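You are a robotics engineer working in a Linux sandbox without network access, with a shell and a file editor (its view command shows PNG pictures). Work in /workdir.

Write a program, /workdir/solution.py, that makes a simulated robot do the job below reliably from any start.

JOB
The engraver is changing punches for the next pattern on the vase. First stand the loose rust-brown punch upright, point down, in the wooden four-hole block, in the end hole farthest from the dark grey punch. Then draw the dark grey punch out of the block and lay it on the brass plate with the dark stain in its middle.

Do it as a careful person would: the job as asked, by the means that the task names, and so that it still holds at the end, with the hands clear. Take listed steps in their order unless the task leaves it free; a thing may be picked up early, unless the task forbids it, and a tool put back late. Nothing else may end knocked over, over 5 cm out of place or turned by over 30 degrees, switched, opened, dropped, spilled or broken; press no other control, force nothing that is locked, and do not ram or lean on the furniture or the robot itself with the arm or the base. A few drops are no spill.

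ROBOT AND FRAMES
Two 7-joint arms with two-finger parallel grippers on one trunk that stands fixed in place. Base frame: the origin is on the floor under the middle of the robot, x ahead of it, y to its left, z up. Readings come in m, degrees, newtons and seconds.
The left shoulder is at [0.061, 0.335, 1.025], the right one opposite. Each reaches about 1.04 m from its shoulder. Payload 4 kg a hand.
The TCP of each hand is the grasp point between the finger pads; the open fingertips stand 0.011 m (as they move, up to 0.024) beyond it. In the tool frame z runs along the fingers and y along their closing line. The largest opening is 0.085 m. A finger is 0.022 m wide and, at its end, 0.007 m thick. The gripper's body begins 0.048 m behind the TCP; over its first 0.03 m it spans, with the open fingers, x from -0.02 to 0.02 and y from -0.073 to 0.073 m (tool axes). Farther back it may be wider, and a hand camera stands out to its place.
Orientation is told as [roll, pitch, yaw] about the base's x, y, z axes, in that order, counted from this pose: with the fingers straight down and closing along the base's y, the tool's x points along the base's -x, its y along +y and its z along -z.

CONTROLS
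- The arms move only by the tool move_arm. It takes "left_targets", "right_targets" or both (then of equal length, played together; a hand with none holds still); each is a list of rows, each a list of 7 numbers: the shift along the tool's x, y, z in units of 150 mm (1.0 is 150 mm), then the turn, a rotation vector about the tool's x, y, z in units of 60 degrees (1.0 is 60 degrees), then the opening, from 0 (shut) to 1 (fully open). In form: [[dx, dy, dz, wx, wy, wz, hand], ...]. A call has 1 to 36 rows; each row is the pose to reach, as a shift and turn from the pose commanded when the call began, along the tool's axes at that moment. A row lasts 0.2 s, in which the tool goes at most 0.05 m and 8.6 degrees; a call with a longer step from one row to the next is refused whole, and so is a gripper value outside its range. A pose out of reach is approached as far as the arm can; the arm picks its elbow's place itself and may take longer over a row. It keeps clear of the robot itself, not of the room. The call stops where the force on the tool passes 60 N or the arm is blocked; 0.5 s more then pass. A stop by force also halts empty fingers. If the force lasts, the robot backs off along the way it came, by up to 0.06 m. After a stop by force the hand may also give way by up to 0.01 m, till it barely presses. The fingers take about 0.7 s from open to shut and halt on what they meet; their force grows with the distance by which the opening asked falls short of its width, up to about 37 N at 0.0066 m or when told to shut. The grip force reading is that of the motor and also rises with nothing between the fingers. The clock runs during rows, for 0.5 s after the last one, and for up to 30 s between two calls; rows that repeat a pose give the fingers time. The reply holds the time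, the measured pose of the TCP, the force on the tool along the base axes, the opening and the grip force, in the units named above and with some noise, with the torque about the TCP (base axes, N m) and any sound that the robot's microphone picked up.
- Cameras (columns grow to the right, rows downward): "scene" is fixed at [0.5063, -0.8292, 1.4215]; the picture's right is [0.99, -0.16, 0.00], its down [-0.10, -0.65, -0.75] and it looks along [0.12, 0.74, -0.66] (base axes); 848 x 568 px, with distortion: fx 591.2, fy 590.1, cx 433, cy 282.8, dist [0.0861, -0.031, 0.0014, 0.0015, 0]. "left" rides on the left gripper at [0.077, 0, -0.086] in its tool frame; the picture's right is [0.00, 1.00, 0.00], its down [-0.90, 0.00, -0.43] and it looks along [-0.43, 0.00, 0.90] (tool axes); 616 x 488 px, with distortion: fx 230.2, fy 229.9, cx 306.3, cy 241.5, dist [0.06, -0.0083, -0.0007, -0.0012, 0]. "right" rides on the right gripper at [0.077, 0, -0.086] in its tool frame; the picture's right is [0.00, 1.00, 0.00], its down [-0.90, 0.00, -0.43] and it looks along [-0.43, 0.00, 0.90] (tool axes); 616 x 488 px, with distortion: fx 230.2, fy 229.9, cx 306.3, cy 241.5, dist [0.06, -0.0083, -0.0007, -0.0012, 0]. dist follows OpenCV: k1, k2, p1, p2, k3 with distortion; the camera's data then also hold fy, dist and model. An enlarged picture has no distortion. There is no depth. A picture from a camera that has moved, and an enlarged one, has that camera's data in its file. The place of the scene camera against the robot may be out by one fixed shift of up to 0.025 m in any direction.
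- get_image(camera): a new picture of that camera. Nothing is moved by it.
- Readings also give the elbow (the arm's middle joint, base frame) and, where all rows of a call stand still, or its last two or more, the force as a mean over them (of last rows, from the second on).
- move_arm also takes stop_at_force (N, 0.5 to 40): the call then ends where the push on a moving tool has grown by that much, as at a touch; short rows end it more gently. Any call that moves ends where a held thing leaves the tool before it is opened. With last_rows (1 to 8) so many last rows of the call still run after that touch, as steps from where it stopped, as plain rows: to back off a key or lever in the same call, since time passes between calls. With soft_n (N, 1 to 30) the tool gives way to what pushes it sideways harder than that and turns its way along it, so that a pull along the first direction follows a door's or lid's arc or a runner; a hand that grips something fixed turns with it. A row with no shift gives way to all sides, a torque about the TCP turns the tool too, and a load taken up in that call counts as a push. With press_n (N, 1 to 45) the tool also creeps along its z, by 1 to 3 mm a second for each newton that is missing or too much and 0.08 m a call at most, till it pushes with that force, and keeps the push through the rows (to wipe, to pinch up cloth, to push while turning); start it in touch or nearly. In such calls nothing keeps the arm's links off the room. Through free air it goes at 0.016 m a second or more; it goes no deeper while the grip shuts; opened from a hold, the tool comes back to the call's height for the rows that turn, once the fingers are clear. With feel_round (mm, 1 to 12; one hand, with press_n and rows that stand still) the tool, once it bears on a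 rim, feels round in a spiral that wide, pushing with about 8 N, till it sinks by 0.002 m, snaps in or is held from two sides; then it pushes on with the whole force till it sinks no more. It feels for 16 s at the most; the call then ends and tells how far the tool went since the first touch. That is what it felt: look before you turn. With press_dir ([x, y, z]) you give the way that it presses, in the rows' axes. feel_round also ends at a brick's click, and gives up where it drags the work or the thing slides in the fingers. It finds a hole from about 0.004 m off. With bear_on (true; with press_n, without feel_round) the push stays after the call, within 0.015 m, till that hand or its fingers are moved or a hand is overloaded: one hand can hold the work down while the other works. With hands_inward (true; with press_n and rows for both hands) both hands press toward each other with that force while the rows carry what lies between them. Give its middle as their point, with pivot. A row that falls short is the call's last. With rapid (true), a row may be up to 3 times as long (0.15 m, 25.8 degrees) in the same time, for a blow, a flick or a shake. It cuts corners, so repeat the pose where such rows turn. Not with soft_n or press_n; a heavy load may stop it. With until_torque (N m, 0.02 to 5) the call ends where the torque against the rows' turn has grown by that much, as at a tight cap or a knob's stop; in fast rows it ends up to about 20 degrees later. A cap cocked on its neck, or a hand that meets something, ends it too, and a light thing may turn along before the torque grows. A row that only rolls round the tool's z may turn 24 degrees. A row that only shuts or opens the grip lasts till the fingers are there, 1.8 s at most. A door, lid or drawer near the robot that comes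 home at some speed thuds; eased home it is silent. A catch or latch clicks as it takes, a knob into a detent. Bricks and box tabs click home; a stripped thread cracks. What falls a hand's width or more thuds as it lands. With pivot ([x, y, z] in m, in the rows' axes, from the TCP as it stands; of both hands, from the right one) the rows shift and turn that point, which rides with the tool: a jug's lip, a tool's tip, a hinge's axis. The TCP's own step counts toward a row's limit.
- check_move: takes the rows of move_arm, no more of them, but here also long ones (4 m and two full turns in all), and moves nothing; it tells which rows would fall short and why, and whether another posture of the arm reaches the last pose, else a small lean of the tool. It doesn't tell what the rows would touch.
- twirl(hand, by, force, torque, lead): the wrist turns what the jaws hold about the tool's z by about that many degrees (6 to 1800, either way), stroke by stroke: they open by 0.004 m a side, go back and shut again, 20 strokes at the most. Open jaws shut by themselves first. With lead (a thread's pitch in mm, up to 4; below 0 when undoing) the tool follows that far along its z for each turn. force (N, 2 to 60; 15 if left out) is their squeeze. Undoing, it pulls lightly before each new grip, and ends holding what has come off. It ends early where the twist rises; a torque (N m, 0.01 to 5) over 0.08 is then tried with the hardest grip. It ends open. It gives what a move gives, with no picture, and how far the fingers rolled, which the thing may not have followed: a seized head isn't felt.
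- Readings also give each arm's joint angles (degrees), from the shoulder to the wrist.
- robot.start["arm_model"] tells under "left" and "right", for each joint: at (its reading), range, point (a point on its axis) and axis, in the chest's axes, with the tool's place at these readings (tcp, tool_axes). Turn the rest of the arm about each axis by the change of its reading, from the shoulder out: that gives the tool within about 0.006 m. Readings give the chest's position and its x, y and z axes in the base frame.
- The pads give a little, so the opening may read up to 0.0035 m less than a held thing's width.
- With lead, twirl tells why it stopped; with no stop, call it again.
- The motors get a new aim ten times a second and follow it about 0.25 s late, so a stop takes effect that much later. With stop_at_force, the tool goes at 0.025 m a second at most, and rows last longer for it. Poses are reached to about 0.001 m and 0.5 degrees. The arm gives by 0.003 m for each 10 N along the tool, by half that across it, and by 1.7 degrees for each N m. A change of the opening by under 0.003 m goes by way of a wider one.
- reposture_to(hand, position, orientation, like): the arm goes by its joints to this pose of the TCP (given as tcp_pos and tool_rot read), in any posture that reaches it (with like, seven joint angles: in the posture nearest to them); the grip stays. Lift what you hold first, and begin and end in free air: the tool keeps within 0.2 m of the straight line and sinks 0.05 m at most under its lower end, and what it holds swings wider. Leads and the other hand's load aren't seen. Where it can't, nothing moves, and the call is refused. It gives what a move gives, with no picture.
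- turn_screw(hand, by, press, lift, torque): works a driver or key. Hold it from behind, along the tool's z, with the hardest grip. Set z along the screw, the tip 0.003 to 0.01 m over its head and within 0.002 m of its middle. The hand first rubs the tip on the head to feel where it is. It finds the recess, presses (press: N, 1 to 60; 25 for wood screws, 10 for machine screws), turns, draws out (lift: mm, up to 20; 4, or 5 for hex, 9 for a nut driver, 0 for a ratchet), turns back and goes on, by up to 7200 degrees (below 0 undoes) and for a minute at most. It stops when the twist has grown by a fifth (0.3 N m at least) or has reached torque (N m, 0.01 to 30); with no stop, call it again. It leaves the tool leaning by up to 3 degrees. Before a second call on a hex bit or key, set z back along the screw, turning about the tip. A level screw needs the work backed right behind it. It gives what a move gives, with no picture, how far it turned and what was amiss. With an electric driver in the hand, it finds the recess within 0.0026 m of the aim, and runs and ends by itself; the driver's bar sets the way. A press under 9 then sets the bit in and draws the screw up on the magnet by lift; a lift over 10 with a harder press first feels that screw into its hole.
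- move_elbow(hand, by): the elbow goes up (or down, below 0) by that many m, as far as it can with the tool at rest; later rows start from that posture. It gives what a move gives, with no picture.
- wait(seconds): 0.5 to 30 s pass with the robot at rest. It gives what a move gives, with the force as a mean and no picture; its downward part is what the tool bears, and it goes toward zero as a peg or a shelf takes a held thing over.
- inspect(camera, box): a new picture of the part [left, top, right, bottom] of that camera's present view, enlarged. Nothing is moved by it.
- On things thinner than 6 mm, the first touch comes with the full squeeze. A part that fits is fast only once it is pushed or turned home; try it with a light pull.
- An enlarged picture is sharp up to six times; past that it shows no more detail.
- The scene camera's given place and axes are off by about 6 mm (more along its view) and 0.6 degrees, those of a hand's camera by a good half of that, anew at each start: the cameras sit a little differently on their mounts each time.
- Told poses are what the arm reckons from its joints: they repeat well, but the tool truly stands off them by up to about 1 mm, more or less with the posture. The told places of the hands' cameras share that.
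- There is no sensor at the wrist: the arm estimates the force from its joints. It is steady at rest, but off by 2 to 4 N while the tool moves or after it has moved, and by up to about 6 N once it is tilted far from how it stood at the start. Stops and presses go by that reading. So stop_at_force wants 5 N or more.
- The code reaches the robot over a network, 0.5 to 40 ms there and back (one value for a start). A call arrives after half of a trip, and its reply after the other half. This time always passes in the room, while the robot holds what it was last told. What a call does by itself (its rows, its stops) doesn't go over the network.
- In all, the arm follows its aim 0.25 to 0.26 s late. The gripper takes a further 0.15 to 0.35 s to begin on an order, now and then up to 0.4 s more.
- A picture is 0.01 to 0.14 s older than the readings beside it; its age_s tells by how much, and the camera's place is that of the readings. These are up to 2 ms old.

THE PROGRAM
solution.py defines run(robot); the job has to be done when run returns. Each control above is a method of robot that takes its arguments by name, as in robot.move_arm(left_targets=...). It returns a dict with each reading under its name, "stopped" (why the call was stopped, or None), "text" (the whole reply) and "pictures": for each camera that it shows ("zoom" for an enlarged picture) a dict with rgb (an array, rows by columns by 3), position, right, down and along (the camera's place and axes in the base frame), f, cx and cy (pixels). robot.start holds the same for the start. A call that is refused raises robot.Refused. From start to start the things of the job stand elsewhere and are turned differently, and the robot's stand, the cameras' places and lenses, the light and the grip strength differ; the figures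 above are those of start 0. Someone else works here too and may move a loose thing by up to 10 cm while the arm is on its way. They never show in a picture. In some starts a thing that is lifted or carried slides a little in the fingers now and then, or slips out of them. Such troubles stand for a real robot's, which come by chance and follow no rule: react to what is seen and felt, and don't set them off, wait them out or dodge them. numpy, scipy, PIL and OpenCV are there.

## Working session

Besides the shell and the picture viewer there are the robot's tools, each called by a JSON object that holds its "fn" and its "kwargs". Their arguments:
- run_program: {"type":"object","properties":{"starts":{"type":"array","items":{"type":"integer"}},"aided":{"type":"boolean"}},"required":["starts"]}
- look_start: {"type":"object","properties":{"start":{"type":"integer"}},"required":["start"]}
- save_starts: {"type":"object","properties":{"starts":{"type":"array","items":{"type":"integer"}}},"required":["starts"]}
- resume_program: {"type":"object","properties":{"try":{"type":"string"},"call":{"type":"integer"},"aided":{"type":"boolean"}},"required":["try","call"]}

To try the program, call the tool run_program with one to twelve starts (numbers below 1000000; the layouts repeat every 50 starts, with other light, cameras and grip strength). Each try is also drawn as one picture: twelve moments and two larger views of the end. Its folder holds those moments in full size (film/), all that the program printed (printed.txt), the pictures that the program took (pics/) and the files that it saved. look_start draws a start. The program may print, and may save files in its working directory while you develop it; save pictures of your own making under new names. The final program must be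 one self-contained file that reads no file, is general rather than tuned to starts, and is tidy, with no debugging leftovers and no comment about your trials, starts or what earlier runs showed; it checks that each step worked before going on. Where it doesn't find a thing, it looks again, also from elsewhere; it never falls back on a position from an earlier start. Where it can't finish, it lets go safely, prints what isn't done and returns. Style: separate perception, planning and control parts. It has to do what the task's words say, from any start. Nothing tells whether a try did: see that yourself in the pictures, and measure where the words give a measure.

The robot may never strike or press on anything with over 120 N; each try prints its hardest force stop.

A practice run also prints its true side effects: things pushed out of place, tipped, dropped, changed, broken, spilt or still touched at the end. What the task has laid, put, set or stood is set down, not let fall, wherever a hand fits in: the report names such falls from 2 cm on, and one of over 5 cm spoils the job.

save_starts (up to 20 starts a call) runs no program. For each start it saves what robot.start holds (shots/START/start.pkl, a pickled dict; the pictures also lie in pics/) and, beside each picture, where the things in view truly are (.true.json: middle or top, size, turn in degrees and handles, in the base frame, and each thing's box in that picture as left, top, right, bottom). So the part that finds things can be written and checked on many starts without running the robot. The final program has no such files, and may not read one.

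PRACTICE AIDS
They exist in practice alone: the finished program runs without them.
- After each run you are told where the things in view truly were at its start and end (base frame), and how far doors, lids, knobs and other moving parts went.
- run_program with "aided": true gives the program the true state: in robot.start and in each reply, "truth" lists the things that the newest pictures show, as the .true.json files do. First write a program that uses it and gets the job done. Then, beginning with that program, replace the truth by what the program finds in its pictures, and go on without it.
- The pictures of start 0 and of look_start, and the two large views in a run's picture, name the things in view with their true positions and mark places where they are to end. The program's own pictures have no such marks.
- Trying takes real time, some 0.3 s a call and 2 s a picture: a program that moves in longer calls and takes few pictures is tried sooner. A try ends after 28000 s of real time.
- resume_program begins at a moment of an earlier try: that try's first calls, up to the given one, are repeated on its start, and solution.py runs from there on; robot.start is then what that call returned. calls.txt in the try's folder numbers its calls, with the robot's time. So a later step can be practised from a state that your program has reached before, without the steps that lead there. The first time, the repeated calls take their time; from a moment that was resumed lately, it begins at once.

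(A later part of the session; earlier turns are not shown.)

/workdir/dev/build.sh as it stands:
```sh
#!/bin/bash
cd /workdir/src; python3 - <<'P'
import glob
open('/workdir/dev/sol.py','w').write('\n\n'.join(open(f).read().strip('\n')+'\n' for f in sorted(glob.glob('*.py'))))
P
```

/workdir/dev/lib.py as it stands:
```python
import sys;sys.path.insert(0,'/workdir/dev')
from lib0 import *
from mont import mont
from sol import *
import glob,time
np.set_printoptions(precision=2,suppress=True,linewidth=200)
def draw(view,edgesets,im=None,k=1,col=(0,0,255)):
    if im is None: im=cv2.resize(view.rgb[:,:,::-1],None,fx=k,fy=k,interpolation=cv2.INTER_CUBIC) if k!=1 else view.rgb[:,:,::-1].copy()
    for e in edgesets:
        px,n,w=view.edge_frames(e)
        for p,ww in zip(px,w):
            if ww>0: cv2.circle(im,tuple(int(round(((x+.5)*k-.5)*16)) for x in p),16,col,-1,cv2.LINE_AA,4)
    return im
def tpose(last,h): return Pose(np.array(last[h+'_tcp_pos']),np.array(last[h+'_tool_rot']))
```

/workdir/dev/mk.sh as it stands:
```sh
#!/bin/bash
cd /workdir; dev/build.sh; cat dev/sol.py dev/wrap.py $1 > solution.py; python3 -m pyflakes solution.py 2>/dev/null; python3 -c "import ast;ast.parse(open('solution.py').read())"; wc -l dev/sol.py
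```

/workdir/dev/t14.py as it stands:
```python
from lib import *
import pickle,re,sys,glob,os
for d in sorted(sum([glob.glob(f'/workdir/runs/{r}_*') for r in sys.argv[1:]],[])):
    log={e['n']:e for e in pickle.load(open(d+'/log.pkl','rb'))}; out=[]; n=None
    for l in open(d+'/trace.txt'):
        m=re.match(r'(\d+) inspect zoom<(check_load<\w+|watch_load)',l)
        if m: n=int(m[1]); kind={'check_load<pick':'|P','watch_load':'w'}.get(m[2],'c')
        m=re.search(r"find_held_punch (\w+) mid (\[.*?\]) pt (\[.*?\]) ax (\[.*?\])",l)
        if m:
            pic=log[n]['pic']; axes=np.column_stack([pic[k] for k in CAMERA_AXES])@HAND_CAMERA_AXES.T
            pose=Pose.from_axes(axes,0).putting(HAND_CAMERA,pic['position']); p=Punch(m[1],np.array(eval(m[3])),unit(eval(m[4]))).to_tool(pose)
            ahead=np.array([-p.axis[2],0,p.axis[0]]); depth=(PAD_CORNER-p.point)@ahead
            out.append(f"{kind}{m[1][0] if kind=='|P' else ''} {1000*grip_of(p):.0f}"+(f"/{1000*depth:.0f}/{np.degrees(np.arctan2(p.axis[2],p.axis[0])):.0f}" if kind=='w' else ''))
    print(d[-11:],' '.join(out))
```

```bash
cd /workdir; cd dev; python3 t14.py 022; cd ..; grep -v "^     " runs/022_start1509/trace.txt | cut -c1-200 | sed -n 40,125p; echo; tail -32 runs/022_start1612/trace.txt | cut -c1-260
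```

```text
2_start1251 |Pb 77 w 75/4/34 w 74/2/31 w 74/2/31 |Pg 76 c 76
2_start1303 |Pb 76 w 75/8/33 w 75/6/31 w 75/6/31 |Pg 75 c 74
2_start1355 |Pb 77 w 74/2/35 w 74/1/34 w 73/1/34 w 73/1/34 |Pg 74 c 74
2_start1407 |Pb 76 w 75/4/28 w 75/5/30 w 75/5/30 |Pg 75 c 75
2_start1458 |Pb 76 w 76/6/31 w 76/6/31 w 76/5/31 |Pg 76 c 76
2_start1509 |Pb 77 w 77/4/30 w 77/5/31 w 77/5/31 |Pb 76 w 77/10/30 w 77/9/29 |Pg 76 c 75
2_start1560 |Pb 77 w 77/5/31 w 77/5/31 |Pg 76 c 74
2_start1612 |Pb 76 w 77/3/32 w 77/3/32 |Pg 75 c 75
2_start1664 |Pb 76 w 74/3/32 w 75/3/33 |Pg 76 c 76
22_start702 |Pb 76 w 76/6/31 w 76/5/31 |Pg 76 c 76
40 57.0 ease<aim_at_hole<stand<bring left 1 [0.7819, -0.0153, 0.8672] [1.2, -57.1, 11.3] F [-0.1, -2.1, -4.5] w 0.0092 q [43, 61, 5, 66, 76, 41, 70] e [0.33, 0.08, 1.23]  
41 inspect zoom<watch_load<aim_at_hole<stand<bring {'camera': 'right', 'box': [210, 59, 393, 205]}
42 get_image look<watch_load<aim_at_hole<stand<bring {'camera': 'left'}
43 inspect zoom<watch_load<aim_at_hole<stand<bring {'camera': 'left', 'box': [160, 117, 455, 351]}
44 64.6 touch_down<stand<bring left 36 [0.7823, -0.0156, 0.8116] [1.7, -57.5, 11.2] F [-0.6, -0.3, -2.7] w 0.0092 q [44, 67, 8, 66, 79, 39, 63] e [0.34, 0.06, 1.19] stopped in row 34 (left hand): the 
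45 66.3 set_opening<release<stand<bring left 3 [0.781, -0.0151, 0.8117] [1.4, -57.1, 10.9] F [1.0, -0.2, -2.8] w 0.0364 q [44, 66, 7, 66, 79, 38, 63] e [0.34, 0.07, 1.19]  
46 68.0 slide<stand<bring left 6 [0.7326, -0.0261, 0.8442] [1.4, -57.1, 10.9] F [-1.2, -1.2, -2.6] w 0.0364 q [48, 60, 8, 75, 79, 40, 59] e [0.31, 0.06, 1.23]  
47 74.0 travel<rest left 27 [0.479, 0.4783, 1.0012] [0.3, -0.1, 70.0] F [0.8, -0.2, 0.5] w 0.0364 q [-24, 21, -7, 89, 3, 70, 127] e [0.2, 0.4, 1.42]  
48 76.0 REPOSTURE relax<rest left [0.4791, 0.4785, 1.0008] [0.3, -0.2, 69.9] [-43, 25, -35, 88, 15, 72, 116] None
49 79.7 travel<rest right 16 [0.4786, -0.4801, 0.9985] [0.0, 0.0, -70.1] F [0.2, 0.1, -0.9] w 0.0853 q [-44, 25, -36, 89, 15, 71, 116] e [0.18, -0.46, 1.41]  
50 85.2 travel<over<find_block left 21 [0.7275, 0.024, 1.0157] [-0.2, -35.0, 19.3] F [-0.1, -0.9, -2.0] w 0.0853 q [24, 50, -32, 50, 58, 72, 106] e [0.36, 0.2, 1.3]  
51 get_image look<find_block {'camera': 'left'}
52 86.7 travel<over<stereo<find_block left 5 [0.7463, -0.0327, 1.0095] [0.2, -34.8, 18.4] F [-1.8, -0.9, -1.6] w 0.0853 q [32, 60, -30, 30, 58, 79, 113] e [0.37, 0.14, 1.24]  
53 inspect zoom<stereo<find_block {'camera': 'left', 'box': [233, 24, 482, 221]}
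54 88.7 travel<over<stereo<find_block left 7 [0.7058, 0.0811, 1.01] [-0.2, -35.0, 19.1] F [-0.9, -1.7, -1.6] w 0.0853 q [17, 43, -33, 66, 58, 66, 102] e [0.34, 0.25, 1.33]  
55 inspect zoom<stereo<find_block {'camera': 'left', 'box': [129, 21, 383, 222]}
56 93.5 travel<rest<use<reaches left 19 [0.4802, 0.4809, 0.9999] [0.3, 0.1, 69.9] F [-0.5, -0.4, 0.8] w 0.0853 q [-43, 25, -35, 88, 15, 72, 116] e [0.18, 0.45, 1.41]  
57 check can_follow<reaches<pick<bring every row is in reach
58 99.6 travel<close_in_on_standing<pick<bring right 24 [0.7451, 0.0097, 0.9099] [-6.5, -47.6, -6.4] F [2.1, 0.9, 2.1] w 0.036 q [30, 56, -24, 65, 78, 58, 87] e [0.37, -0.16, 1.26]  
59 get_image look<close_in_on_standing<pick<bring {'camera': 'right'}
60 103.5 ease<close_in_on_standing<pick<bring right 17 [0.7742, 0.0045, 0.8328] [-6.5, -47.5, -6.9] F [2.5, 1.1, 0.4] w 0.036 q [30, 65, -21, 61, 81, 53, 83] e [0.39, -0.15, 1.21]  
61 inspect zoom<close_in_on_standing<pick<bring {'camera': 'right', 'box': [215, 200, 408, 353]}
62 105.3 ease<close_in_on_standing<pick<bring right 6 [0.7946, -0.0019, 0.8131] [-6.6, -47.5, -6.9] F [1.7, 0.1, 1.2] w 0.036 q [29, 68, -21, 57, 82, 52, 85] e [0.4, -0.15, 1.18]  
63 106.8 set_opening<pick<bring right 3 [0.7952, -0.0012, 0.8136] [-7.1, -47.8, -6.4] F [2.6, -0.4, 0.7] w 0.0099 q [29, 68, -20, 57, 82, 52, 85] e [0.4, -0.14, 1.18]  
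64 108.9 slide<pick<bring right 8 [0.7952, -0.0015, 0.8743] [-7.1, -47.8, -6.5] F [4.6, 0.1, 0.8] w 0.0099 q [28, 64, -24, 56, 79, 56, 91] e [0.39, -0.16, 1.21]  
65 inspect zoom<check_load<pick<bring {'camera': 'right', 'box': [165, 121, 457, 352]}
66 check can_follow<reaches<hover<stand every row is in reach
67 111.1 travel<hover<stand<bring right 8 [0.7887, -0.0051, 0.9363] [-1.2, -58.5, -10.4] F [3.5, 1.2, 1.3] w 0.0099 q [34, 55, -9, 69, 85, 47, 73] e [0.35, -0.14, 1.27]  
68 115.0 travel<beside<stand<bring left 17 [0.7347, 0.2528, 0.8889] [-0.3, 54.9, 104.4] F [1.0, 2.2, 2.2] w 0.0853 q [-32, 67, -42, 60, -20, 59, 99] e [0.38, 0.54, 1.19]  
69 inspect zoom<watch_load<aim_at_hole<stand<bring {'camera': 'left', 'box': [90, 0, 494, 320]}
70 get_image look<watch_load<aim_at_hole<stand<bring {'camera': 'right'}
71 inspect zoom<watch_load<aim_at_hole<stand<bring {'camera': 'right', 'box': [163, 119, 457, 352]}
72 118.7 ease<aim_at_hole<stand<bring right 14 [0.787, -0.0039, 0.8663] [-1.3, -58.4, -10.2] F [4.9, 0.5, 1.7] w 0.0099 q [36, 61, -6, 70, 90, 45, 63] e [0.36, -0.12, 1.23]  
73 inspect zoom<watch_load<aim_at_hole<stand<bring {'camera': 'left', 'box': [159, 59, 425, 271]}
74 get_image look<watch_load<aim_at_hole<stand<bring {'camera': 'right'}
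75 inspect zoom<watch_load<aim_at_hole<stand<bring {'camera': 'right', 'box': [165, 119, 457, 350]}
76 125.9 touch_down<stand<bring right 36 [0.7874, -0.0041, 0.8121] [-1.2, -58.4, -10.3] F [4.0, 0.7, 3.0] w 0.0099 q [37, 66, -4, 70, 94, 43, 56] e [0.37, -0.1, 1.2] stopped in row 32 (right hand): th
77 127.4 set_opening<release<stand<bring right 3 [0.7865, -0.0047, 0.8121] [-1.2, -58.4, -10.3] F [3.5, 0.4, 2.1] w 0.036 q [37, 66, -4, 70, 94, 43, 56] e [0.37, -0.1, 1.2]  
78 129.3 slide<stand<bring right 7 [0.7359, 0.006, 0.8435] [-1.2, -58.4, -10.7] F [4.8, 0.5, 0.6] w 0.0356 q [41, 60, -4, 78, 93, 47, 53] e [0.34, -0.1, 1.24]  
79 133.2 travel<rest left 17 [0.4792, 0.4807, 1.0009] [-0.1, 0.2, 70.2] F [-0.2, -1.0, 0.5] w 0.0853 q [-43, 25, -34, 88, 14, 72, 117] e [0.18, 0.45, 1.41]  
80 138.9 travel<rest right 26 [0.4811, -0.4798, 1.001] [0.0, -0.1, -69.8] F [0.6, 0.3, 0.1] w 0.0356 q [-32, 22, -18, 88, 7, 70, 123] e [0.19, -0.42, 1.41]  
81 143.6 travel<over<find_block left 21 [0.6884, 0.0125, 0.998] [0.3, -45.0, 18.9] F [-1.5, -2.1, -1.7] w 0.0853 q [29, 46, -28, 69, 69, 66, 85] e [0.32, 0.19, 1.32]  
82 get_image look<find_block {'camera': 'left'}
83 145.2 travel<over<stereo<find_block left 5 [0.707, -0.0456, 0.9918] [-0.3, -44.9, 18.8] F [-0.1, -0.6, -2.7] w 0.0853 q [35, 53, -27, 55, 68, 70, 90] e [0.34, 0.15, 1.28]  
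84 inspect zoom<stereo<find_block {'camera': 'left', 'box': [228, 20, 489, 227]}
85 147.1 travel<over<stereo<find_block left 7 [0.667, 0.0681, 0.9921] [0.4, -45.2, 18.4] F [-1.2, -1.3, -3.0] w 0.0853 q [24, 39, -28, 83, 71, 60, 80] e [0.3, 0.23, 1.35]  
86 inspect zoom<stereo<find_block {'camera': 'left', 'box': [121, 17, 385, 226]}
87 get_image scene<plate_places<wide_views<find_plate {'camera': 'scene'}
88 152.1 travel<rest<use<nearest<wide_views left 19 [0.4797, 0.4798, 0.9987] [0.0, -0.1, 69.9] F [-0.3, 0.3, 0.8] w 0.0853 q [-42, 24, -33, 89, 14, 71, 117] e [0.18, 0.45, 1.41]  
89 155.8 travel<over<wide_views right 12 [0.7254, -0.3548, 0.975] [-0.3, -19.6, -45.8] F [1.0, -0.7, 1.5] w 0.0853 q [-2, 44, -16, 58, 30, 69, 117] e [0.35, -0.35, 1.33]  
90 get_image look<wide_views<find_plate<grey_lies {'camera': 'right'}
91 check can_follow<reaches<pick<bring every row is in reach
92 161.6 travel<close_in_on_standing<pick<bring right 22 [0.7318, 0.1253, 0.8986] [-1.0, -56.7, -10.9] F [2.6, 0.3, 1.7] w 0.0356 q [50, 64, 0, 52, 67, 54, 80] e [0.3, -0.04, 1.21]  
93 get_image look<close_in_on_standing<pick<bring {'camera': 'right'}
94 165.4 ease<close_in_on_standing<pick<bring right 16 [0.7674, 0.1199, 0.828] [-1.8, -56.2, -10.3] F [3.5, 0.8, 2.6] w 0.0356 q [48, 73, 0, 44, 67, 51, 81] e [0.33, -0.03, 1.15]  
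95 inspect zoom<close_in_on_standing<pick<bring {'camera': 'right', 'box': [217, 199, 409, 351]}
96 167.1 ease<close_in_on_standing<pick<bring right 6 [0.7897, 0.1154, 0.8107] [-1.8, -56.1, -10.8] F [3.7, 1.1, 1.9] w 0.0356 q [46, 77, 0, 38, 66, 52, 84] e [0.35, -0.04, 1.12]  
97 169.0 set_opening<pick<bring right 3 [0.7898, 0.1154, 0.8119] [-1.8, -56.1, -10.8] F [4.0, 0.3, 2.3] w 0.0097 q [46, 77, 0, 38, 66, 52, 84] e [0.35, -0.04, 1.12]  
98 171.1 slide<pick<bring right 8 [0.7896, 0.1156, 0.8711] [-1.8, -56.1, -10.8] F [3.3, 2.1, 0.8] w 0.0097 q [45, 72, -3, 38, 66, 55, 89] e [0.34, -0.05, 1.15]  
99 inspect zoom<check_load<pick<bring {'camera': 'right', 'box': [165, 121, 457, 352]}
100 check can_follow<reaches<hover<lay_on_plate every row is in reach
101 178.7 travel<hover<lay_on_plate<bring right 35 [0.7596, -0.4101, 0.7773] [0.3, 29.9, -134.4] F [-1.0, 1.3, -0.3] w 0.0097 q [-31, 65, -31, 65, 1, 40, 65] e [0.38, -0.53, 1.21]  
102 inspect zoom<check_load<lay_on_plate<bring {'camera': 'right', 'box': [165, 121, 458, 353]}
103 get_image look<lay_on_plate<bring {'camera': 'right'}
104 179.5 slide<lay_on_plate<bring right 1 [0.761, -0.4093, 0.777] [0.2, 29.8, -134.4] F [-0.8, 0.9, 0.0] w 0.0097 q [-31, 65, -31, 64, 1, 41, 65] e [0.38, -0.53, 1.21]  
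105 183.4 touch_down<lay<lay_on_plate<bring right 26 [0.7613, -0.409, 0.7515] [0.2, 29.8, -134.4] F [0.5, 1.9, -0.1] w 0.0097 q [-31, 67, -30, 64, 1, 39, 66] e [0.39, -0.53, 1.19] stopped in row 17 (r
106 184.9 set_opening<release<lay<lay_on_plate<bring right 3 [0.7612, -0.409, 0.7514] [0.2, 29.8, -134.4] F [0.6, 1.8, -0.6] w 0.0237 q [-31, 67, -30, 64, 1, 39, 66] e [0.39, -0.53, 1.19]  
107 186.6 slide<lay<lay_on_plate<bring right 6 [0.7603, -0.4093, 0.8015] [0.3, 29.8, -134.4] F [0.9, 1.5, 0.5] w 0.0237 q [-31, 63, -31, 64, 1, 43, 64] e [0.38, -0.53, 1.22]  
108 190.9 travel<rest right 19 [0.4796, -0.4806, 0.9983] [0.2, 0.1, -70.0] F [0.9, 0.9, 0.5] w 0.0237 q [-47, 26, -41, 88, 18, 72, 114] e [0.18, -0.47, 1.4]  
109 195.6 travel<over<find_block left 21 [0.7091, 0.0201, 1.0069] [0.1, -40.1, 19.1] F [-2.6, -0.6, -2.6] w 0.0853 q [27, 47, -27, 61, 61, 67, 96] e [0.33, 0.2, 1.32]  
110 get_image look<find_block {'camera': 'left'}
111 197.2 travel<over<stereo<find_block left 5 [0.7259, -0.04, 1.0023] [0.0, -39.9, 18.6] F [-0.3, -1.0, -2.1] w 0.0853 q [33, 55, -28, 44, 62, 74, 101] e [0.35, 0.15, 1.27]  
112 inspect zoom<stereo<find_block {'camera': 'left', 'box': [230, 21, 486, 224]}
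113 199.1 travel<over<stereo<find_block left 7 [0.6866, 0.0742, 1.0015] [0.0, -39.9, 18.6] F [-0.6, -0.7, -2.1] w 0.0853 q [21, 40, -28, 75, 62, 60, 92] e [0.31, 0.24, 1.35]  
114 inspect zoom<stereo<find_block {'camera': 'left', 'box': [126, 20, 384, 225]}
115 203.8 travel<rest<use<nearest<wide_views left 19 [0.4775, 0.479, 0.9994] [-0.1, -0.1, 70.3] F [-0.4, -0.7, 1.4] w 0.0853 q [-41, 24, -30, 89, 12, 71, 118] e [0.18, 0.44, 1.41]  
116 207.8 travel<over<wide_views right 13 [0.726, -0.3437, 0.9748] [-0.1, -19.8, -44.8] F [0.9, 1.1, 0.7] w 0.0853 q [-9, 48, -35, 58, 44, 74, 110] e [0.36, -0.38, 1.31]  
117 get_image look<wide_views<find_plate<grey_lies {'camera': 'right'}
118 208.9 travel<over<wide_views<find_punch<grey_lies right 3 [0.7209, -0.3456, 0.9751] [0.2, -20.2, -44.9] F [1.7, 0.1, 1.6] w 0.0853 q [-10, 46, -35, 60, 44, 72, 110] e [0.36, -0.39, 1.32]  
119 get_image look<wide_views<find_punch<grey_lies {'camera': 'right'}
120 211.1 travel<over<stereo<find_punch<grey_lies right 7 [0.8072, -0.4267, 0.9793] [0.1, -20.0, -44.4] F [2.0, -0.1, 0.5] w 0.0853 q [-8, 61, -34, 26, 44, 84, 130] e [0.42, -0.39, 1.23]  
121 inspect zoom<stereo<find_punch<grey_lies {'camera': 'right', 'box': [231, 17, 388, 141]}
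122 213.0 travel<over<stereo<find_punch<grey_lies right 7 [0.7235, -0.3425, 0.9806] [-0.3, -20.2, -44.3] F [1.8, 1.0, 1.0] w 0.0853 q [-9, 47, -36, 58, 45, 74, 110] e [0.36, -0.38, 1.31]  
123 inspect zoom<stereo<find_punch<grey_lies {'camera': 'right', 'box': [247, 127, 370, 224]}
124 216.8 travel<rest right 13 [0.4783, -0.4792, 0.999] [0.0, 0.1, -70.3] F [-0.4, 0.3, 1.2] w 0.0853 q [-48, 27, -43, 88, 18, 72, 112] e [0.18, -0.47, 1.4]  
PRINT Both punches are in place.

66 get_image look<lay_on_plate<bring {'camera': 'right'}
     refine_plate [0.7331, -0.4046, 0.7201]
67 118.2 slide<lay_on_plate<bring right 1 [0.723, -0.4227, 0.7759] [0.1, 30.2, -119.5] F [0.3, -0.7, -1.1] w 0.0095 q [-40, 71, -47, 62, 18, 52, 72] e [0.36, -0.59, 1.17]  
68 122.2 touch_down<lay<lay_on_plate<bring right 25 [0.7229, -0.4222, 0.7507] [0.1, 30.2, -119.5] F [1.5, -1.5, -0.1] w 0.0095 q [-40, 73, -47, 62, 18, 50, 73] e [0.36, -0.59, 1.15] stopped in row 17 (right hand): the force on the tool changed by as much as wa
69 123.7 set_opening<release<lay<lay_on_plate<bring right 3 [0.7229, -0.4222, 0.7507] [0.1, 30.2, -119.5] F [1.2, -1.5, -0.7] w 0.0235 q [-40, 73, -47, 62, 18, 50, 73] e [0.36, -0.59, 1.15]  
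70 125.5 slide<lay<lay_on_plate<bring right 6 [0.7231, -0.4221, 0.8008] [0.1, 30.2, -119.5] F [2.2, -1.0, -0.6] w 0.0235 q [-40, 69, -48, 62, 17, 54, 71] e [0.35, -0.59, 1.18]  
71 129.2 travel<rest right 16 [0.4801, -0.4798, 0.9979] [0.1, -0.2, -70.4] F [2.3, 1.1, -0.6] w 0.0235 q [-56, 32, -59, 88, 29, 76, 103] e [0.18, -0.52, 1.38]  
72 131.1 REPOSTURE relax<rest right [0.4802, -0.4797, 0.998] [-0.1, -0.4, -70.5] [-43, 25, -35, 89, 15, 71, 115] None
73 136.6 travel<over<find_block right 20 [0.6365, -0.0137, 0.9995] [0.5, -45.1, -17.6] F [1.6, -0.8, -1.0] w 0.0853 q [28, 40, -31, 80, 72, 66, 78] e [0.3, -0.21, 1.35]  
74 get_image look<find_block {'camera': 'right'}
     refine_block block [0.7501, -0.0493, 0.7716] -90.1
75 138.2 travel<over<stereo<find_block right 5 [0.6187, -0.0721, 0.9926] [0.1, -44.9, -17.4] F [2.6, 0.1, -1.5] w 0.0853 q [23, 35, -31, 92, 73, 60, 74] e [0.28, -0.24, 1.37]  
76 inspect zoom<stereo<find_block {'camera': 'right', 'box': [226, 17, 487, 224]}
77 140.3 travel<over<stereo<find_block right 7 [0.6547, 0.0437, 0.9934] [-0.1, -45.3, -17.7] F [2.9, -1.5, -1.7] w 0.0853 q [35, 48, -29, 66, 70, 71, 82] e [0.32, -0.16, 1.31]  
78 inspect zoom<stereo<find_block {'camera': 'right', 'box': [124, 17, 384, 223]}
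     refine_block block [0.7509, -0.0495, 0.7713] -90.1
     find_standing_punches {3: 'brown mid [0.7552, -0.11, 0.7887] pt [0.7516, -0.1105, 0.7313] ax [-0.063, -0.009, -0.998] lean 3.7'}
79 144.9 travel<over<wide_views right 17 [0.6853, -0.3535, 0.9735] [0.0, -20.0, -45.8] F [1.5, -0.7, -2.0] w 0.0853 q [-13, 42, -36, 70, 44, 69, 106] e [0.33, -0.4, 1.34]  
80 get_image look<wide_views<find_plate<grey_lies {'camera': 'right'}
     refine_plate [0.7315, -0.4025, 0.7193]
     find_plate [0.7315, -0.4025, 0.7193]
81 146.1 travel<over<wide_views<find_punch<grey_lies right 3 [0.6812, -0.3516, 0.9754] [0.1, -20.0, -45.8] F [3.3, -0.9, -1.2] w 0.0853 q [-13, 41, -36, 70, 44, 69, 106] e [0.33, -0.4, 1.34]  
82 get_image look<wide_views<find_punch<grey_lies {'camera': 'right'}
     spot_lying_punches ['grey mid [0.7395, -0.4105, 0.7238] pt [0.7682, -0.3607, 0.7238] ax [0.5, 0.866, 0.0] lean 90.0', 'grey mid [0.6455, -0.3605, 0.7238] pt [0.6698, -0.3083, 0.7238] ax [0.423, 0.906, 0.0] lean 90.0', 'grey mid [0.7315, -0.3045, 0.7238] p
     spot_lying_punches []
83 148.4 travel<over<stereo<find_punch<grey_lies right 7 [0.7833, -0.432, 0.9779] [0.0, -20.0, -45.8] F [2.3, 0.0, -0.8] w 0.0853 q [-12, 56, -34, 38, 44, 79, 125] e [0.4, -0.41, 1.26]  
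84 inspect zoom<stereo<find_punch<grey_lies {'camera': 'right', 'box': [213, 11, 370, 136]}
85 150.4 travel<over<stereo<find_punch<grey_lies right 7 [0.6792, -0.3722, 0.9804] [0.3, -19.8, -46.4] F [0.3, -1.5, -1.8] w 0.0853 q [-15, 41, -37, 70, 43, 69, 107] e [0.32, -0.41, 1.35]  
86 inspect zoom<stereo<find_punch<grey_lies {'camera': 'right', 'box': [256, 124, 379, 222]}
     confirm_lying_punch grey mid [0.7415, -0.4072, 0.7283] pt [0.7701, -0.3573, 0.7283] ax [0.496, 0.868, 0.0] lean 90.0
87 153.8 travel<rest right 11 [0.4788, -0.4796, 0.9995] [0.1, -0.4, -70.1] F [1.5, -1.0, 0.1] w 0.0853 q [-48, 26, -43, 89, 19, 72, 112] e [0.18, -0.47, 1.4]  
PRINT Both punches are in place.
```

View /workdir/runs/022_start1612/film.png

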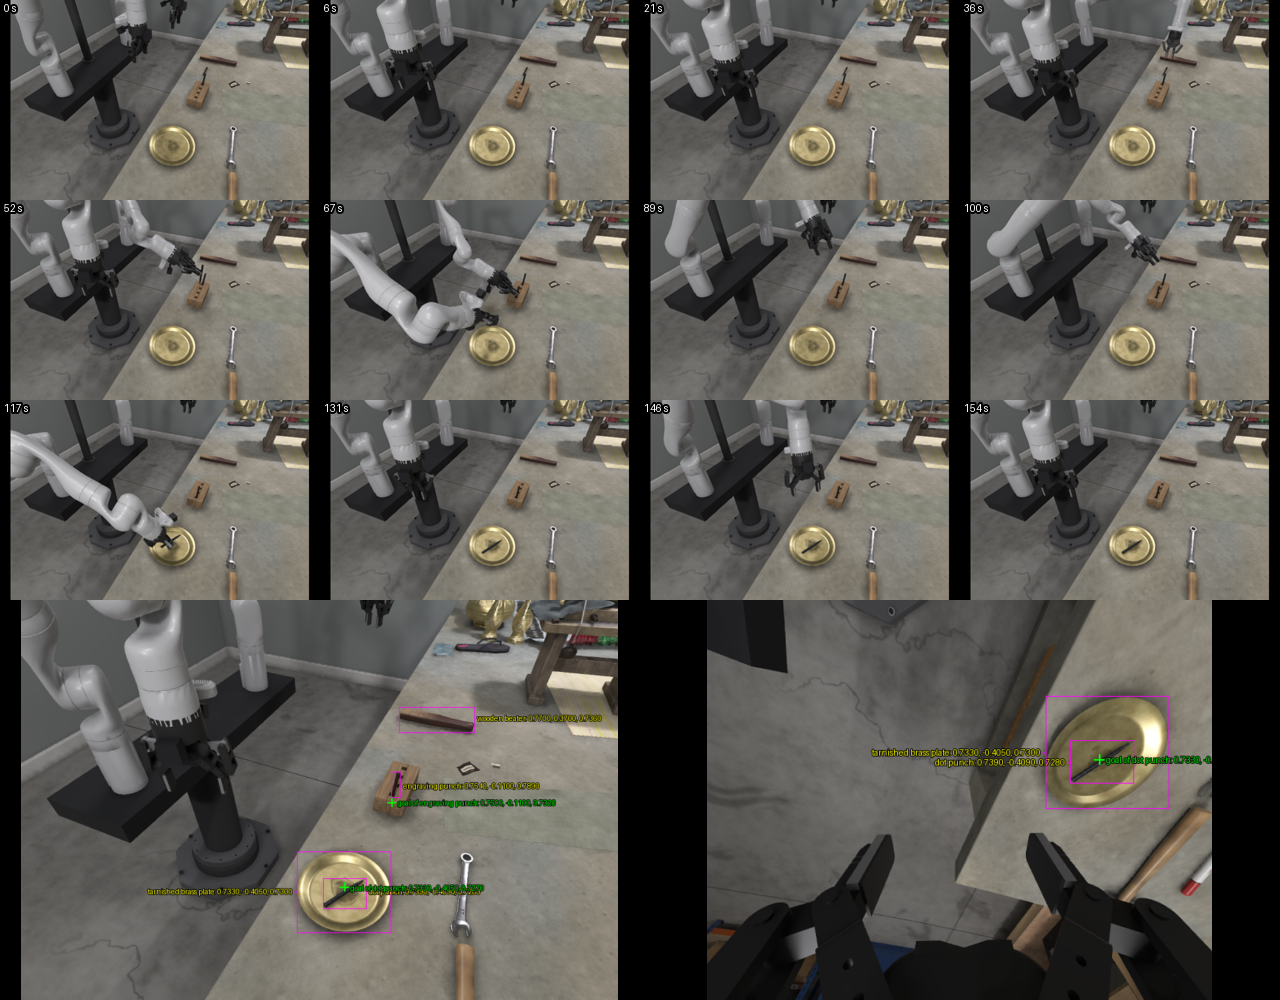

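```bash
cd /workdir; dev/build.sh; python3 -m pyflakes dev/sol.py; awk 'length>120{print FILENAME": "FNR": "length}' dev/sol.py; python3 - <<'P'
import ast,re,collections
s=open('/workdir/dev/sol.py').read(); t=ast.parse(s)
names=[]
for n in ast.walk(t):
    if isinstance(n,(ast.FunctionDef,ast.ClassDef)): names.append(n.name)
    if isinstance(n,ast.Assign):
        for x in ast.walk(n.targets[0]):
            if isinstance(x,ast.Name) and x.id.isupper(): names.append(x.id)
    if isinstance(n,(ast.Import,ast.ImportFrom)): names+= [a.asname or a.name for a in n.names]
for n in sorted(set(names)):
    c=len(re.findall(r'\b'+re.escape(n)+r'\b',s))
    if c<2: print('unused',n)
P
grep -n "print(" dev/sol.py; grep -n -i -E "start [0-9]|trial|tried|earlier|debug|TODO" dev/sol.py | head -30
```

```text
unused __iter__
1460:        print(f"Not seen to be done: {'; '.join(self.undone)}." if self.undone else "Both punches are in place.")
1468:            print(f"Trouble: {trouble}.")
405:    trials = np.array([(*shift, 0, 0, 0) for shift in product(steps[2:-2], steps[2:-2], steps[::2])])
406:    start = trials[np.argmax(support(view, model(trials), 0.001))]
452:        trial = outline(place)
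453:        shared = cv2.intersectConvexConvex(trial, hull)[0]
454:        return shared / (area + cv2.contourArea(trial) - shared)
593:def likeliest(views, trials, gap, beyond=None, doubt=lambda view, trials: 0.0):
595:    points, axes = (part.reshape(-1, 3) for part in np.broadcast_arrays(trials.point, trials.axis))
596:    trials = Punch(trials.colour, points, axes)
597:    best = np.argmax(sum(support(view, punch_edges(trials, view, beyond), gap) - doubt(view, trials) for view in views))
598:    return Punch(trials.colour, points[best], axes[best])
656:def untried(strokes, tried):
659:            if not any(np.linalg.norm(stroke.middle - other.middle) < 0.012 for other in tried)]
683:        trials = Punch(stroke.colour, (lower[:, None] + upper) / 2 + axes * (PUNCH_LENGTH + BARE_POINT) / 2, axes)
684:        fits.append(refine_punch(views, likeliest(views, trials, 0.002), (0.01, 0.01, 0.01)))
706:        trials = Punch("grey", block.hole(index) + floors @ block.axes.T, unit(floors - mouths) @ block.axes.T)
707:        guess = likeliest(views, trials, 0.002, above_block(block))
1212:        tried = {side: [] for side in OUTWARD}
1217:            for stroke in untried(on_bench, tried[arm.side])[:3] + untried(on_block, tried[arm.side])[:2]:
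1218:                tried[arm.side].append(stroke)
python3.13: No module named pyflakes
```

```bash
cd /workdir; cat > dev/lint.py <<'P'
import ast,builtins,symtable,sys
s=open(sys.argv[1]).read(); top=symtable.symtable(s,'x','exec')
G={x.get_name() for x in top.get_symbols() if x.is_assigned() or x.is_imported() or x.is_namespace()}|set(dir(builtins))
def used_below(t,name):
    return any((name in c.get_identifiers() and c.lookup(name).is_free()) or used_below(c,name) for c in t.get_children())
def walk(t):
    for x in t.get_symbols():
        n=x.get_name()
        if x.is_global() and x.is_referenced() and n not in G: print('undefined',n,t.get_name())
        if t.get_type()=='function' and x.is_local() and not x.is_referenced() and not used_below(t,n) and not n.startswith(('_','.')) and n!='self': print('unused local',n,t.get_name(),t.get_lineno())
    for c in t.get_children(): walk(c)
walk(top)
P
python3 dev/lint.py dev/sol.py; sed -i 's/python3 -m pyflakes solution.py 2>\/dev\/null/python3 dev\/lint.py dev\/sol.py/' dev/mk.sh
```

```text
unused local radii brightness 518
unused local punch punch_support 581
unused local gap punch_support 581
unused local beyond punch_support 581
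unused local view lambda 593
unused local trials lambda 593
unused local shaft colour_of 625
unused local tried untried 656
unused local turned_about best 732
unused local ignoring room_around 780
unused local side route 844
unused local side upright_poses 905
unused local punch upright_poses 905
unused local slant upright_poses 905
unused local held lay_poses 937
unused local place lay_poses 937
unused local robot __init__ 1104
unused local arm stereo 1153
unused local points stereo 1153
unused local elevation stereo 1153
unused local across stereo 1153
unused local side lambda 1535
unused local held lambda 1535
```

```bash
cd /workdir; dev/build.sh; cp dev/sol.py solution.py; tail -5 solution.py; md5sum solution.py
```

```text
                self.attempt(self.handler.lay_aside, arm, lambda side, held: True)


def run(robot):
    Job(robot).run()
efc6facbb50089352c80c3d70d93efa1  solution.py
```

{"fn": "run_program", "kwargs": {"starts": [20,21,22,23,24,25,26,27,28,29,30,31]}}

```text
start 20: the program ran to its end; ended at 159 s after 90 calls; force stops 0; side effects: none; picture: runs/023_start20/film.png
truly, at the start (base frame, m): engraving punch middle [0.721, 0.307, 0.724], turned -91.0 degrees; punch block hole top [0.75, -0.01, 0.732], turned -90.0 degrees; dot punch middle [0.754, 0.11, 0.789], turned -90.0 degrees; tarnished brass plate middle [0.778, -0.298, 0.73], turned -60.0 degrees; wooden beater middle [0.77, 0.47, 0.736], turned 0.0 degrees; punch block middle [0.75, 0.05, 0.746], turned -90.0 degrees
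truly, at the end (base frame, m): engraving punch middle [0.753, -0.01, 0.789], turned -169.0 degrees; punch block hole top [0.75, -0.01, 0.732], turned -90.0 degrees; dot punch middle [0.777, -0.298, 0.728], turned 150.0 degrees; tarnished brass plate middle [0.778, -0.298, 0.73], turned -60.0 degrees; wooden beater middle [0.77, 0.47, 0.736], turned 0.0 degrees
Both punches are in place.

start 21: the program ran to its end; ended at 154 s after 93 calls; force stops 0; side effects: none; picture: runs/023_start21/film.png
truly, at the start (base frame, m): engraving punch middle [0.671, 0.307, 0.724], turned -91.0 degrees; punch block hole top [0.7, -0.01, 0.732], turned -90.0 degrees; dot punch middle [0.704, 0.11, 0.789], turned -90.0 degrees; tarnished brass plate middle [0.651, -0.157, 0.73], turned -92.0 degrees; punch block middle [0.7, 0.05, 0.746], turned -90.0 degrees
truly, at the end (base frame, m): engraving punch middle [0.704, -0.009, 0.789], turned -168.0 degrees; punch block hole top [0.701, -0.01, 0.732], turned -90.0 degrees; dot punch middle [0.651, -0.157, 0.729], turned 166.0 degrees; tarnished brass plate middle [0.651, -0.157, 0.73], turned -92.0 degrees; wooden beater middle [0.72, 0.47, 0.736], turned 0.0 degrees
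Both punches are in place.

start 22: the program ran to its end; ended at 154 s after 95 calls; force stops 0; side effects: none; picture: runs/023_start22/film.png
truly, at the start (base frame, m): engraving punch middle [0.721, 0.207, 0.724], turned -91.0 degrees; punch block hole top [0.75, -0.11, 0.732], turned -90.0 degrees; dot punch middle [0.754, 0.01, 0.789], turned -90.0 degrees; tarnished brass plate middle [0.791, -0.295, 0.73], turned 82.0 degrees; wooden beater middle [0.77, 0.37, 0.736], turned 0.0 degrees; punch block middle [0.75, -0.05, 0.746], turned -90.0 degrees
truly, at the end (base frame, m): engraving punch middle [0.753, -0.11, 0.789], turned -168.0 degrees; punch block hole top [0.75, -0.11, 0.732], turned -90.0 degrees; dot punch middle [0.791, -0.296, 0.729], turned 151.0 degrees; tarnished brass plate middle [0.791, -0.295, 0.73], turned 82.0 degrees; wooden beater middle [0.77, 0.37, 0.736], turned 0.0 degrees
Both punches are in place.

start 23: the program ran to its end; ended at 148 s after 88 calls; force stops 0; side effects: none; picture: runs/023_start23/film.png
truly, at the start (base frame, m): engraving punch middle [0.721, 0.257, 0.724], turned -91.0 degrees; punch block hole top [0.75, -0.06, 0.732], turned -90.0 degrees; dot punch middle [0.754, 0.06, 0.789], turned -90.0 degrees; tarnished brass plate middle [0.742, -0.316, 0.73], turned -29.0 degrees; punch block middle [0.75, 0.0, 0.746], turned -90.0 degrees; wooden beater middle [0.77, 0.42, 0.736], turned 0.0 degrees
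truly, at the end (base frame, m): engraving punch middle [0.753, -0.06, 0.789], turned -168.0 degrees; punch block hole top [0.75, -0.06, 0.732], turned -90.0 degrees; dot punch middle [0.741, -0.317, 0.728], turned 165.0 degrees; tarnished brass plate middle [0.742, -0.316, 0.73], turned -29.0 degrees; wooden beater middle [0.77, 0.42, 0.736], turned 0.0 degrees
Both punches are in place.

start 24: the program ran to its end; ended at 155 s after 90 calls; force stops 0; side effects: none; picture: runs/023_start24/film.png
truly, at the start (base frame, m): engraving punch middle [0.671, 0.257, 0.724], turned -91.0 degrees; punch block hole top [0.7, -0.06, 0.732], turned -90.0 degrees; dot punch middle [0.704, 0.06, 0.789], turned -90.0 degrees; tarnished brass plate middle [0.666, -0.367, 0.73], turned 96.0 degrees; punch block middle [0.7, 0.0, 0.746], turned -90.0 degrees; wooden beater middle [0.72, 0.42, 0.736], turned 0.0 degrees
truly, at the end (base frame, m): engraving punch middle [0.704, -0.059, 0.789], turned -169.0 degrees; punch block hole top [0.7, -0.06, 0.732], turned -90.0 degrees; dot punch middle [0.665, -0.367, 0.729], turned 165.0 degrees; tarnished brass plate middle [0.666, -0.367, 0.73], turned 96.0 degrees; wooden beater middle [0.72, 0.42, 0.736], turned 0.0 degrees
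Both punches are in place.

start 25: the program ran to its end; ended at 157 s after 89 calls; force stops 0; side effects: none; picture: runs/023_start25/film.png
truly, at the start (base frame, m): engraving punch middle [0.721, 0.307, 0.724], turned -91.0 degrees; punch block hole top [0.75, -0.01, 0.732], turned -90.0 degrees; dot punch middle [0.754, 0.11, 0.789], turned -90.0 degrees; tarnished brass plate middle [0.711, -0.191, 0.73], turned -24.0 degrees; wooden beater middle [0.77, 0.47, 0.736], turned 0.0 degrees; punch block middle [0.75, 0.05, 0.746], turned -90.0 degrees
truly, at the end (base frame, m): engraving punch middle [0.754, -0.009, 0.789], turned -168.0 degrees; punch block hole top [0.75, -0.01, 0.732], turned -90.0 degrees; dot punch middle [0.711, -0.191, 0.729], turned 166.0 degrees; tarnished brass plate middle [0.711, -0.191, 0.73], turned -24.0 degrees; wooden beater middle [0.77, 0.47, 0.736], turned 0.0 degrees
Both punches are in place.

start 26: the program ran to its end; ended at 149 s after 92 calls; force stops 0; side effects: none; picture: runs/023_start26/film.png
truly, at the start (base frame, m): engraving punch middle [0.671, 0.257, 0.724], turned -91.0 degrees; punch block hole top [0.7, -0.06, 0.732], turned -90.0 degrees; dot punch middle [0.704, 0.06, 0.789], turned -90.0 degrees; tarnished brass plate middle [0.698, -0.403, 0.73], turned -2.0 degrees; wooden beater middle [0.72, 0.42, 0.736], turned 0.0 degrees; punch block middle [0.7, 0.0, 0.746], turned -90.0 degrees; empty sachet middle [0.862, 0.203, 0.721], its own corners [[0.862, 0.241, 0.722], [0.855, 0.16, 0.721], [0.899, 0.211, 0.72], [0.899, 0.211, 0.72]], 100% lying open; torn sachet corner middle [0.938, 0.25, 0.721], its own corners [[0.923, 0.258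, 0.721], [0.932, 0.239, 0.72], [0.951, 0.239, 0.721], [0.947, 0.263, 0.721]], 100% lying open
truly, at the end (base frame, m): engraving punch middle [0.703, -0.059, 0.789], turned -168.0 degrees; punch block hole top [0.7, -0.06, 0.732], turned -90.0 degrees; dot punch middle [0.689, -0.403, 0.728], turned -105.0 degrees; tarnished brass plate middle [0.698, -0.403, 0.73], turned -2.0 degrees; wooden beater middle [0.72, 0.42, 0.736], turned 0.0 degrees
Both punches are in place.

start 27: the program ran to its end; ended at 157 s after 93 calls; force stops 0; side effects: none; picture: runs/023_start27/film.png
truly, at the start (base frame, m): engraving punch middle [0.721, 0.257, 0.724], turned -91.0 degrees; punch block hole top [0.75, -0.06, 0.732], turned -90.0 degrees; dot punch middle [0.754, 0.06, 0.789], turned -90.0 degrees; tarnished brass plate middle [0.754, -0.296, 0.73], turned -106.0 degrees
truly, at the end (base frame, m): engraving punch middle [0.753, -0.06, 0.789], turned -169.0 degrees; punch block hole top [0.75, -0.06, 0.732], turned -90.0 degrees; dot punch middle [0.753, -0.296, 0.728], turned 150.0 degrees; tarnished brass plate middle [0.754, -0.296, 0.73], turned -106.0 degrees; wooden beater middle [0.77, 0.42, 0.736], turned 0.0 degrees
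Both punches are in place.

start 28: the program ran to its end; ended at 158 s after 91 calls; force stops 0; side effects: none; picture: runs/023_start28/film.png
truly, at the start (base frame, m): engraving punch middle [0.721, 0.207, 0.724], turned -91.0 degrees; punch block hole top [0.75, -0.11, 0.732], turned -90.0 degrees; dot punch middle [0.754, 0.01, 0.789], turned -90.0 degrees; tarnished brass plate middle [0.789, -0.383, 0.73], turned -158.0 degrees; punch block middle [0.75, -0.05, 0.746], turned -90.0 degrees; wooden beater middle [0.77, 0.37, 0.736], turned 0.0 degrees
truly, at the end (base frame, m): engraving punch middle [0.754, -0.11, 0.789], turned -168.0 degrees; punch block hole top [0.75, -0.11, 0.732], turned -90.0 degrees; dot punch middle [0.791, -0.384, 0.729], turned 136.0 degrees; tarnished brass plate middle [0.789, -0.383, 0.73], turned -158.0 degrees; wooden beater middle [0.77, 0.37, 0.736], turned 0.0 degrees
Both punches are in place.

start 29: the program ran to its end; ended at 158 s after 91 calls; force stops 0; side effects: none; picture: runs/023_start29/film.png
truly, at the start (base frame, m): engraving punch middle [0.721, 0.257, 0.724], turned -91.0 degrees; punch block hole top [0.75, -0.06, 0.732], turned -90.0 degrees; dot punch middle [0.754, 0.06, 0.789], turned -90.0 degrees; tarnished brass plate middle [0.755, -0.37, 0.73], turned 160.0 degrees
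truly, at the end (base frame, m): engraving punch middle [0.753, -0.06, 0.789], turned -168.0 degrees; punch block hole top [0.75, -0.06, 0.732], turned -90.0 degrees; dot punch middle [0.755, -0.369, 0.728], turned 150.0 degrees; tarnished brass plate middle [0.755, -0.37, 0.73], turned 160.0 degrees; wooden beater middle [0.77, 0.42, 0.736], turned 0.0 degrees
Both punches are in place.

start 30: the program ran to its end; ended at 167 s after 91 calls; force stops 0; side effects: none; picture: runs/023_start30/film.png
truly, at the start (base frame, m): engraving punch middle [0.771, 0.257, 0.724], turned -91.0 degrees; punch block hole top [0.8, -0.06, 0.732], turned -90.0 degrees; dot punch middle [0.804, 0.06, 0.789], turned -90.0 degrees; tarnished brass plate middle [0.839, -0.271, 0.73], turned -4.0 degrees; punch block middle [0.8, 0.0, 0.746], turned -90.0 degrees
truly, at the end (base frame, m): engraving punch middle [0.803, -0.058, 0.789], turned -166.0 degrees; punch block hole top [0.8, -0.06, 0.732], turned -90.0 degrees; dot punch middle [0.839, -0.27, 0.728], turned 135.0 degrees; tarnished brass plate middle [0.839, -0.271, 0.73], turned -4.0 degrees; wooden beater middle [0.82, 0.42, 0.736], turned 0.0 degrees
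Both punches are in place.

start 31: the program ran to its end; ended at 149 s after 87 calls; force stops 0; side effects: none; picture: runs/023_start31/film.png
truly, at the start (base frame, m): engraving punch middle [0.671, 0.207, 0.724], turned -91.0 degrees; punch block hole top [0.7, -0.11, 0.732], turned -90.0 degrees; dot punch middle [0.704, 0.01, 0.789], turned -90.0 degrees; tarnished brass plate middle [0.656, -0.301, 0.73], turned 159.0 degrees; punch block middle [0.7, -0.05, 0.746], turned -90.0 degrees; wooden beater middle [0.72, 0.37, 0.736], turned 0.0 degrees
truly, at the end (base frame, m): engraving punch middle [0.703, -0.11, 0.789], turned -169.0 degrees; punch block hole top [0.7, -0.11, 0.732], turned -90.0 degrees; dot punch middle [0.652, -0.3, 0.729], turned 165.0 degrees; tarnished brass plate middle [0.656, -0.301, 0.73], turned 159.0 degrees; wooden beater middle [0.72, 0.37, 0.736], turned 0.0 degrees
Both punches are in place.
```

```bash
cd /workdir; ls runs/023_start20 runs/023_start20/film runs/023_start20/pics | head -80; cat runs/023_start20/calls.txt | sed -n 30,50p | cut -c1-160
```

```text
runs/023_start20:
calls.txt
film
film.png
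pics
printed.txt
solution.py

runs/023_start20/film:
00_0s.png
01_6s.png
02_20s.png
03_34s.png
04_53s.png
05_73s.png
06_88s.png
07_101s.png
08_118s.png
09_132s.png
10_149s.png
11_159s.png

runs/023_start20/pics:
000_left.json
000_left.png
000_right.json
000_right.png
000_scene.json
000_scene.png
004_scene.json
004_scene.png
006_left.json
006_left.png
009_zoom.json
009_zoom.png
011_zoom.json
011_zoom.png
013_left.json
013_left.png
016_zoom.json
016_zoom.png
018_zoom.json
018_zoom.png
022_zoom.json
022_zoom.png
024_zoom.json
024_zoom.png
026_zoom.json
026_zoom.png
032_zoom.json
032_zoom.png
037_right.json
037_right.png
040_zoom.json
040_zoom.png
041_left.json
041_left.png
042_zoom.json
042_zoom.png
044_zoom.json
044_zoom.png
045_left.json
045_left.png
046_zoom.json
046_zoom.png
058_left.json
058_left.png
060_zoom.json
060_zoom.png
062_zoom.json
062_zoom.png
063_scene.json
063_scene.png
067_right.json
067_right.png
071_right.json
071_right.png
073_zoom.json
073_zoom.png
078_zoom.json
30 48.0 s move_arm
31 48.0 s get_image
32 53.1 s move_arm
33 53.1 s inspect
34 53.1 s get_image
35 53.2 s inspect
36 56.8 s move_arm
37 56.8 s inspect
38 56.8 s get_image
39 56.9 s inspect
40 63.9 s move_arm
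41 65.6 s move_arm
42 67.3 s move_arm
43 73.0 s move_arm
44 75.1 s reposture_to
45 78.7 s move_arm
46 84.0 s move_arm
47 84.0 s get_image
48 85.5 s move_arm
49 85.5 s inspect
50 87.5 s move_arm
```

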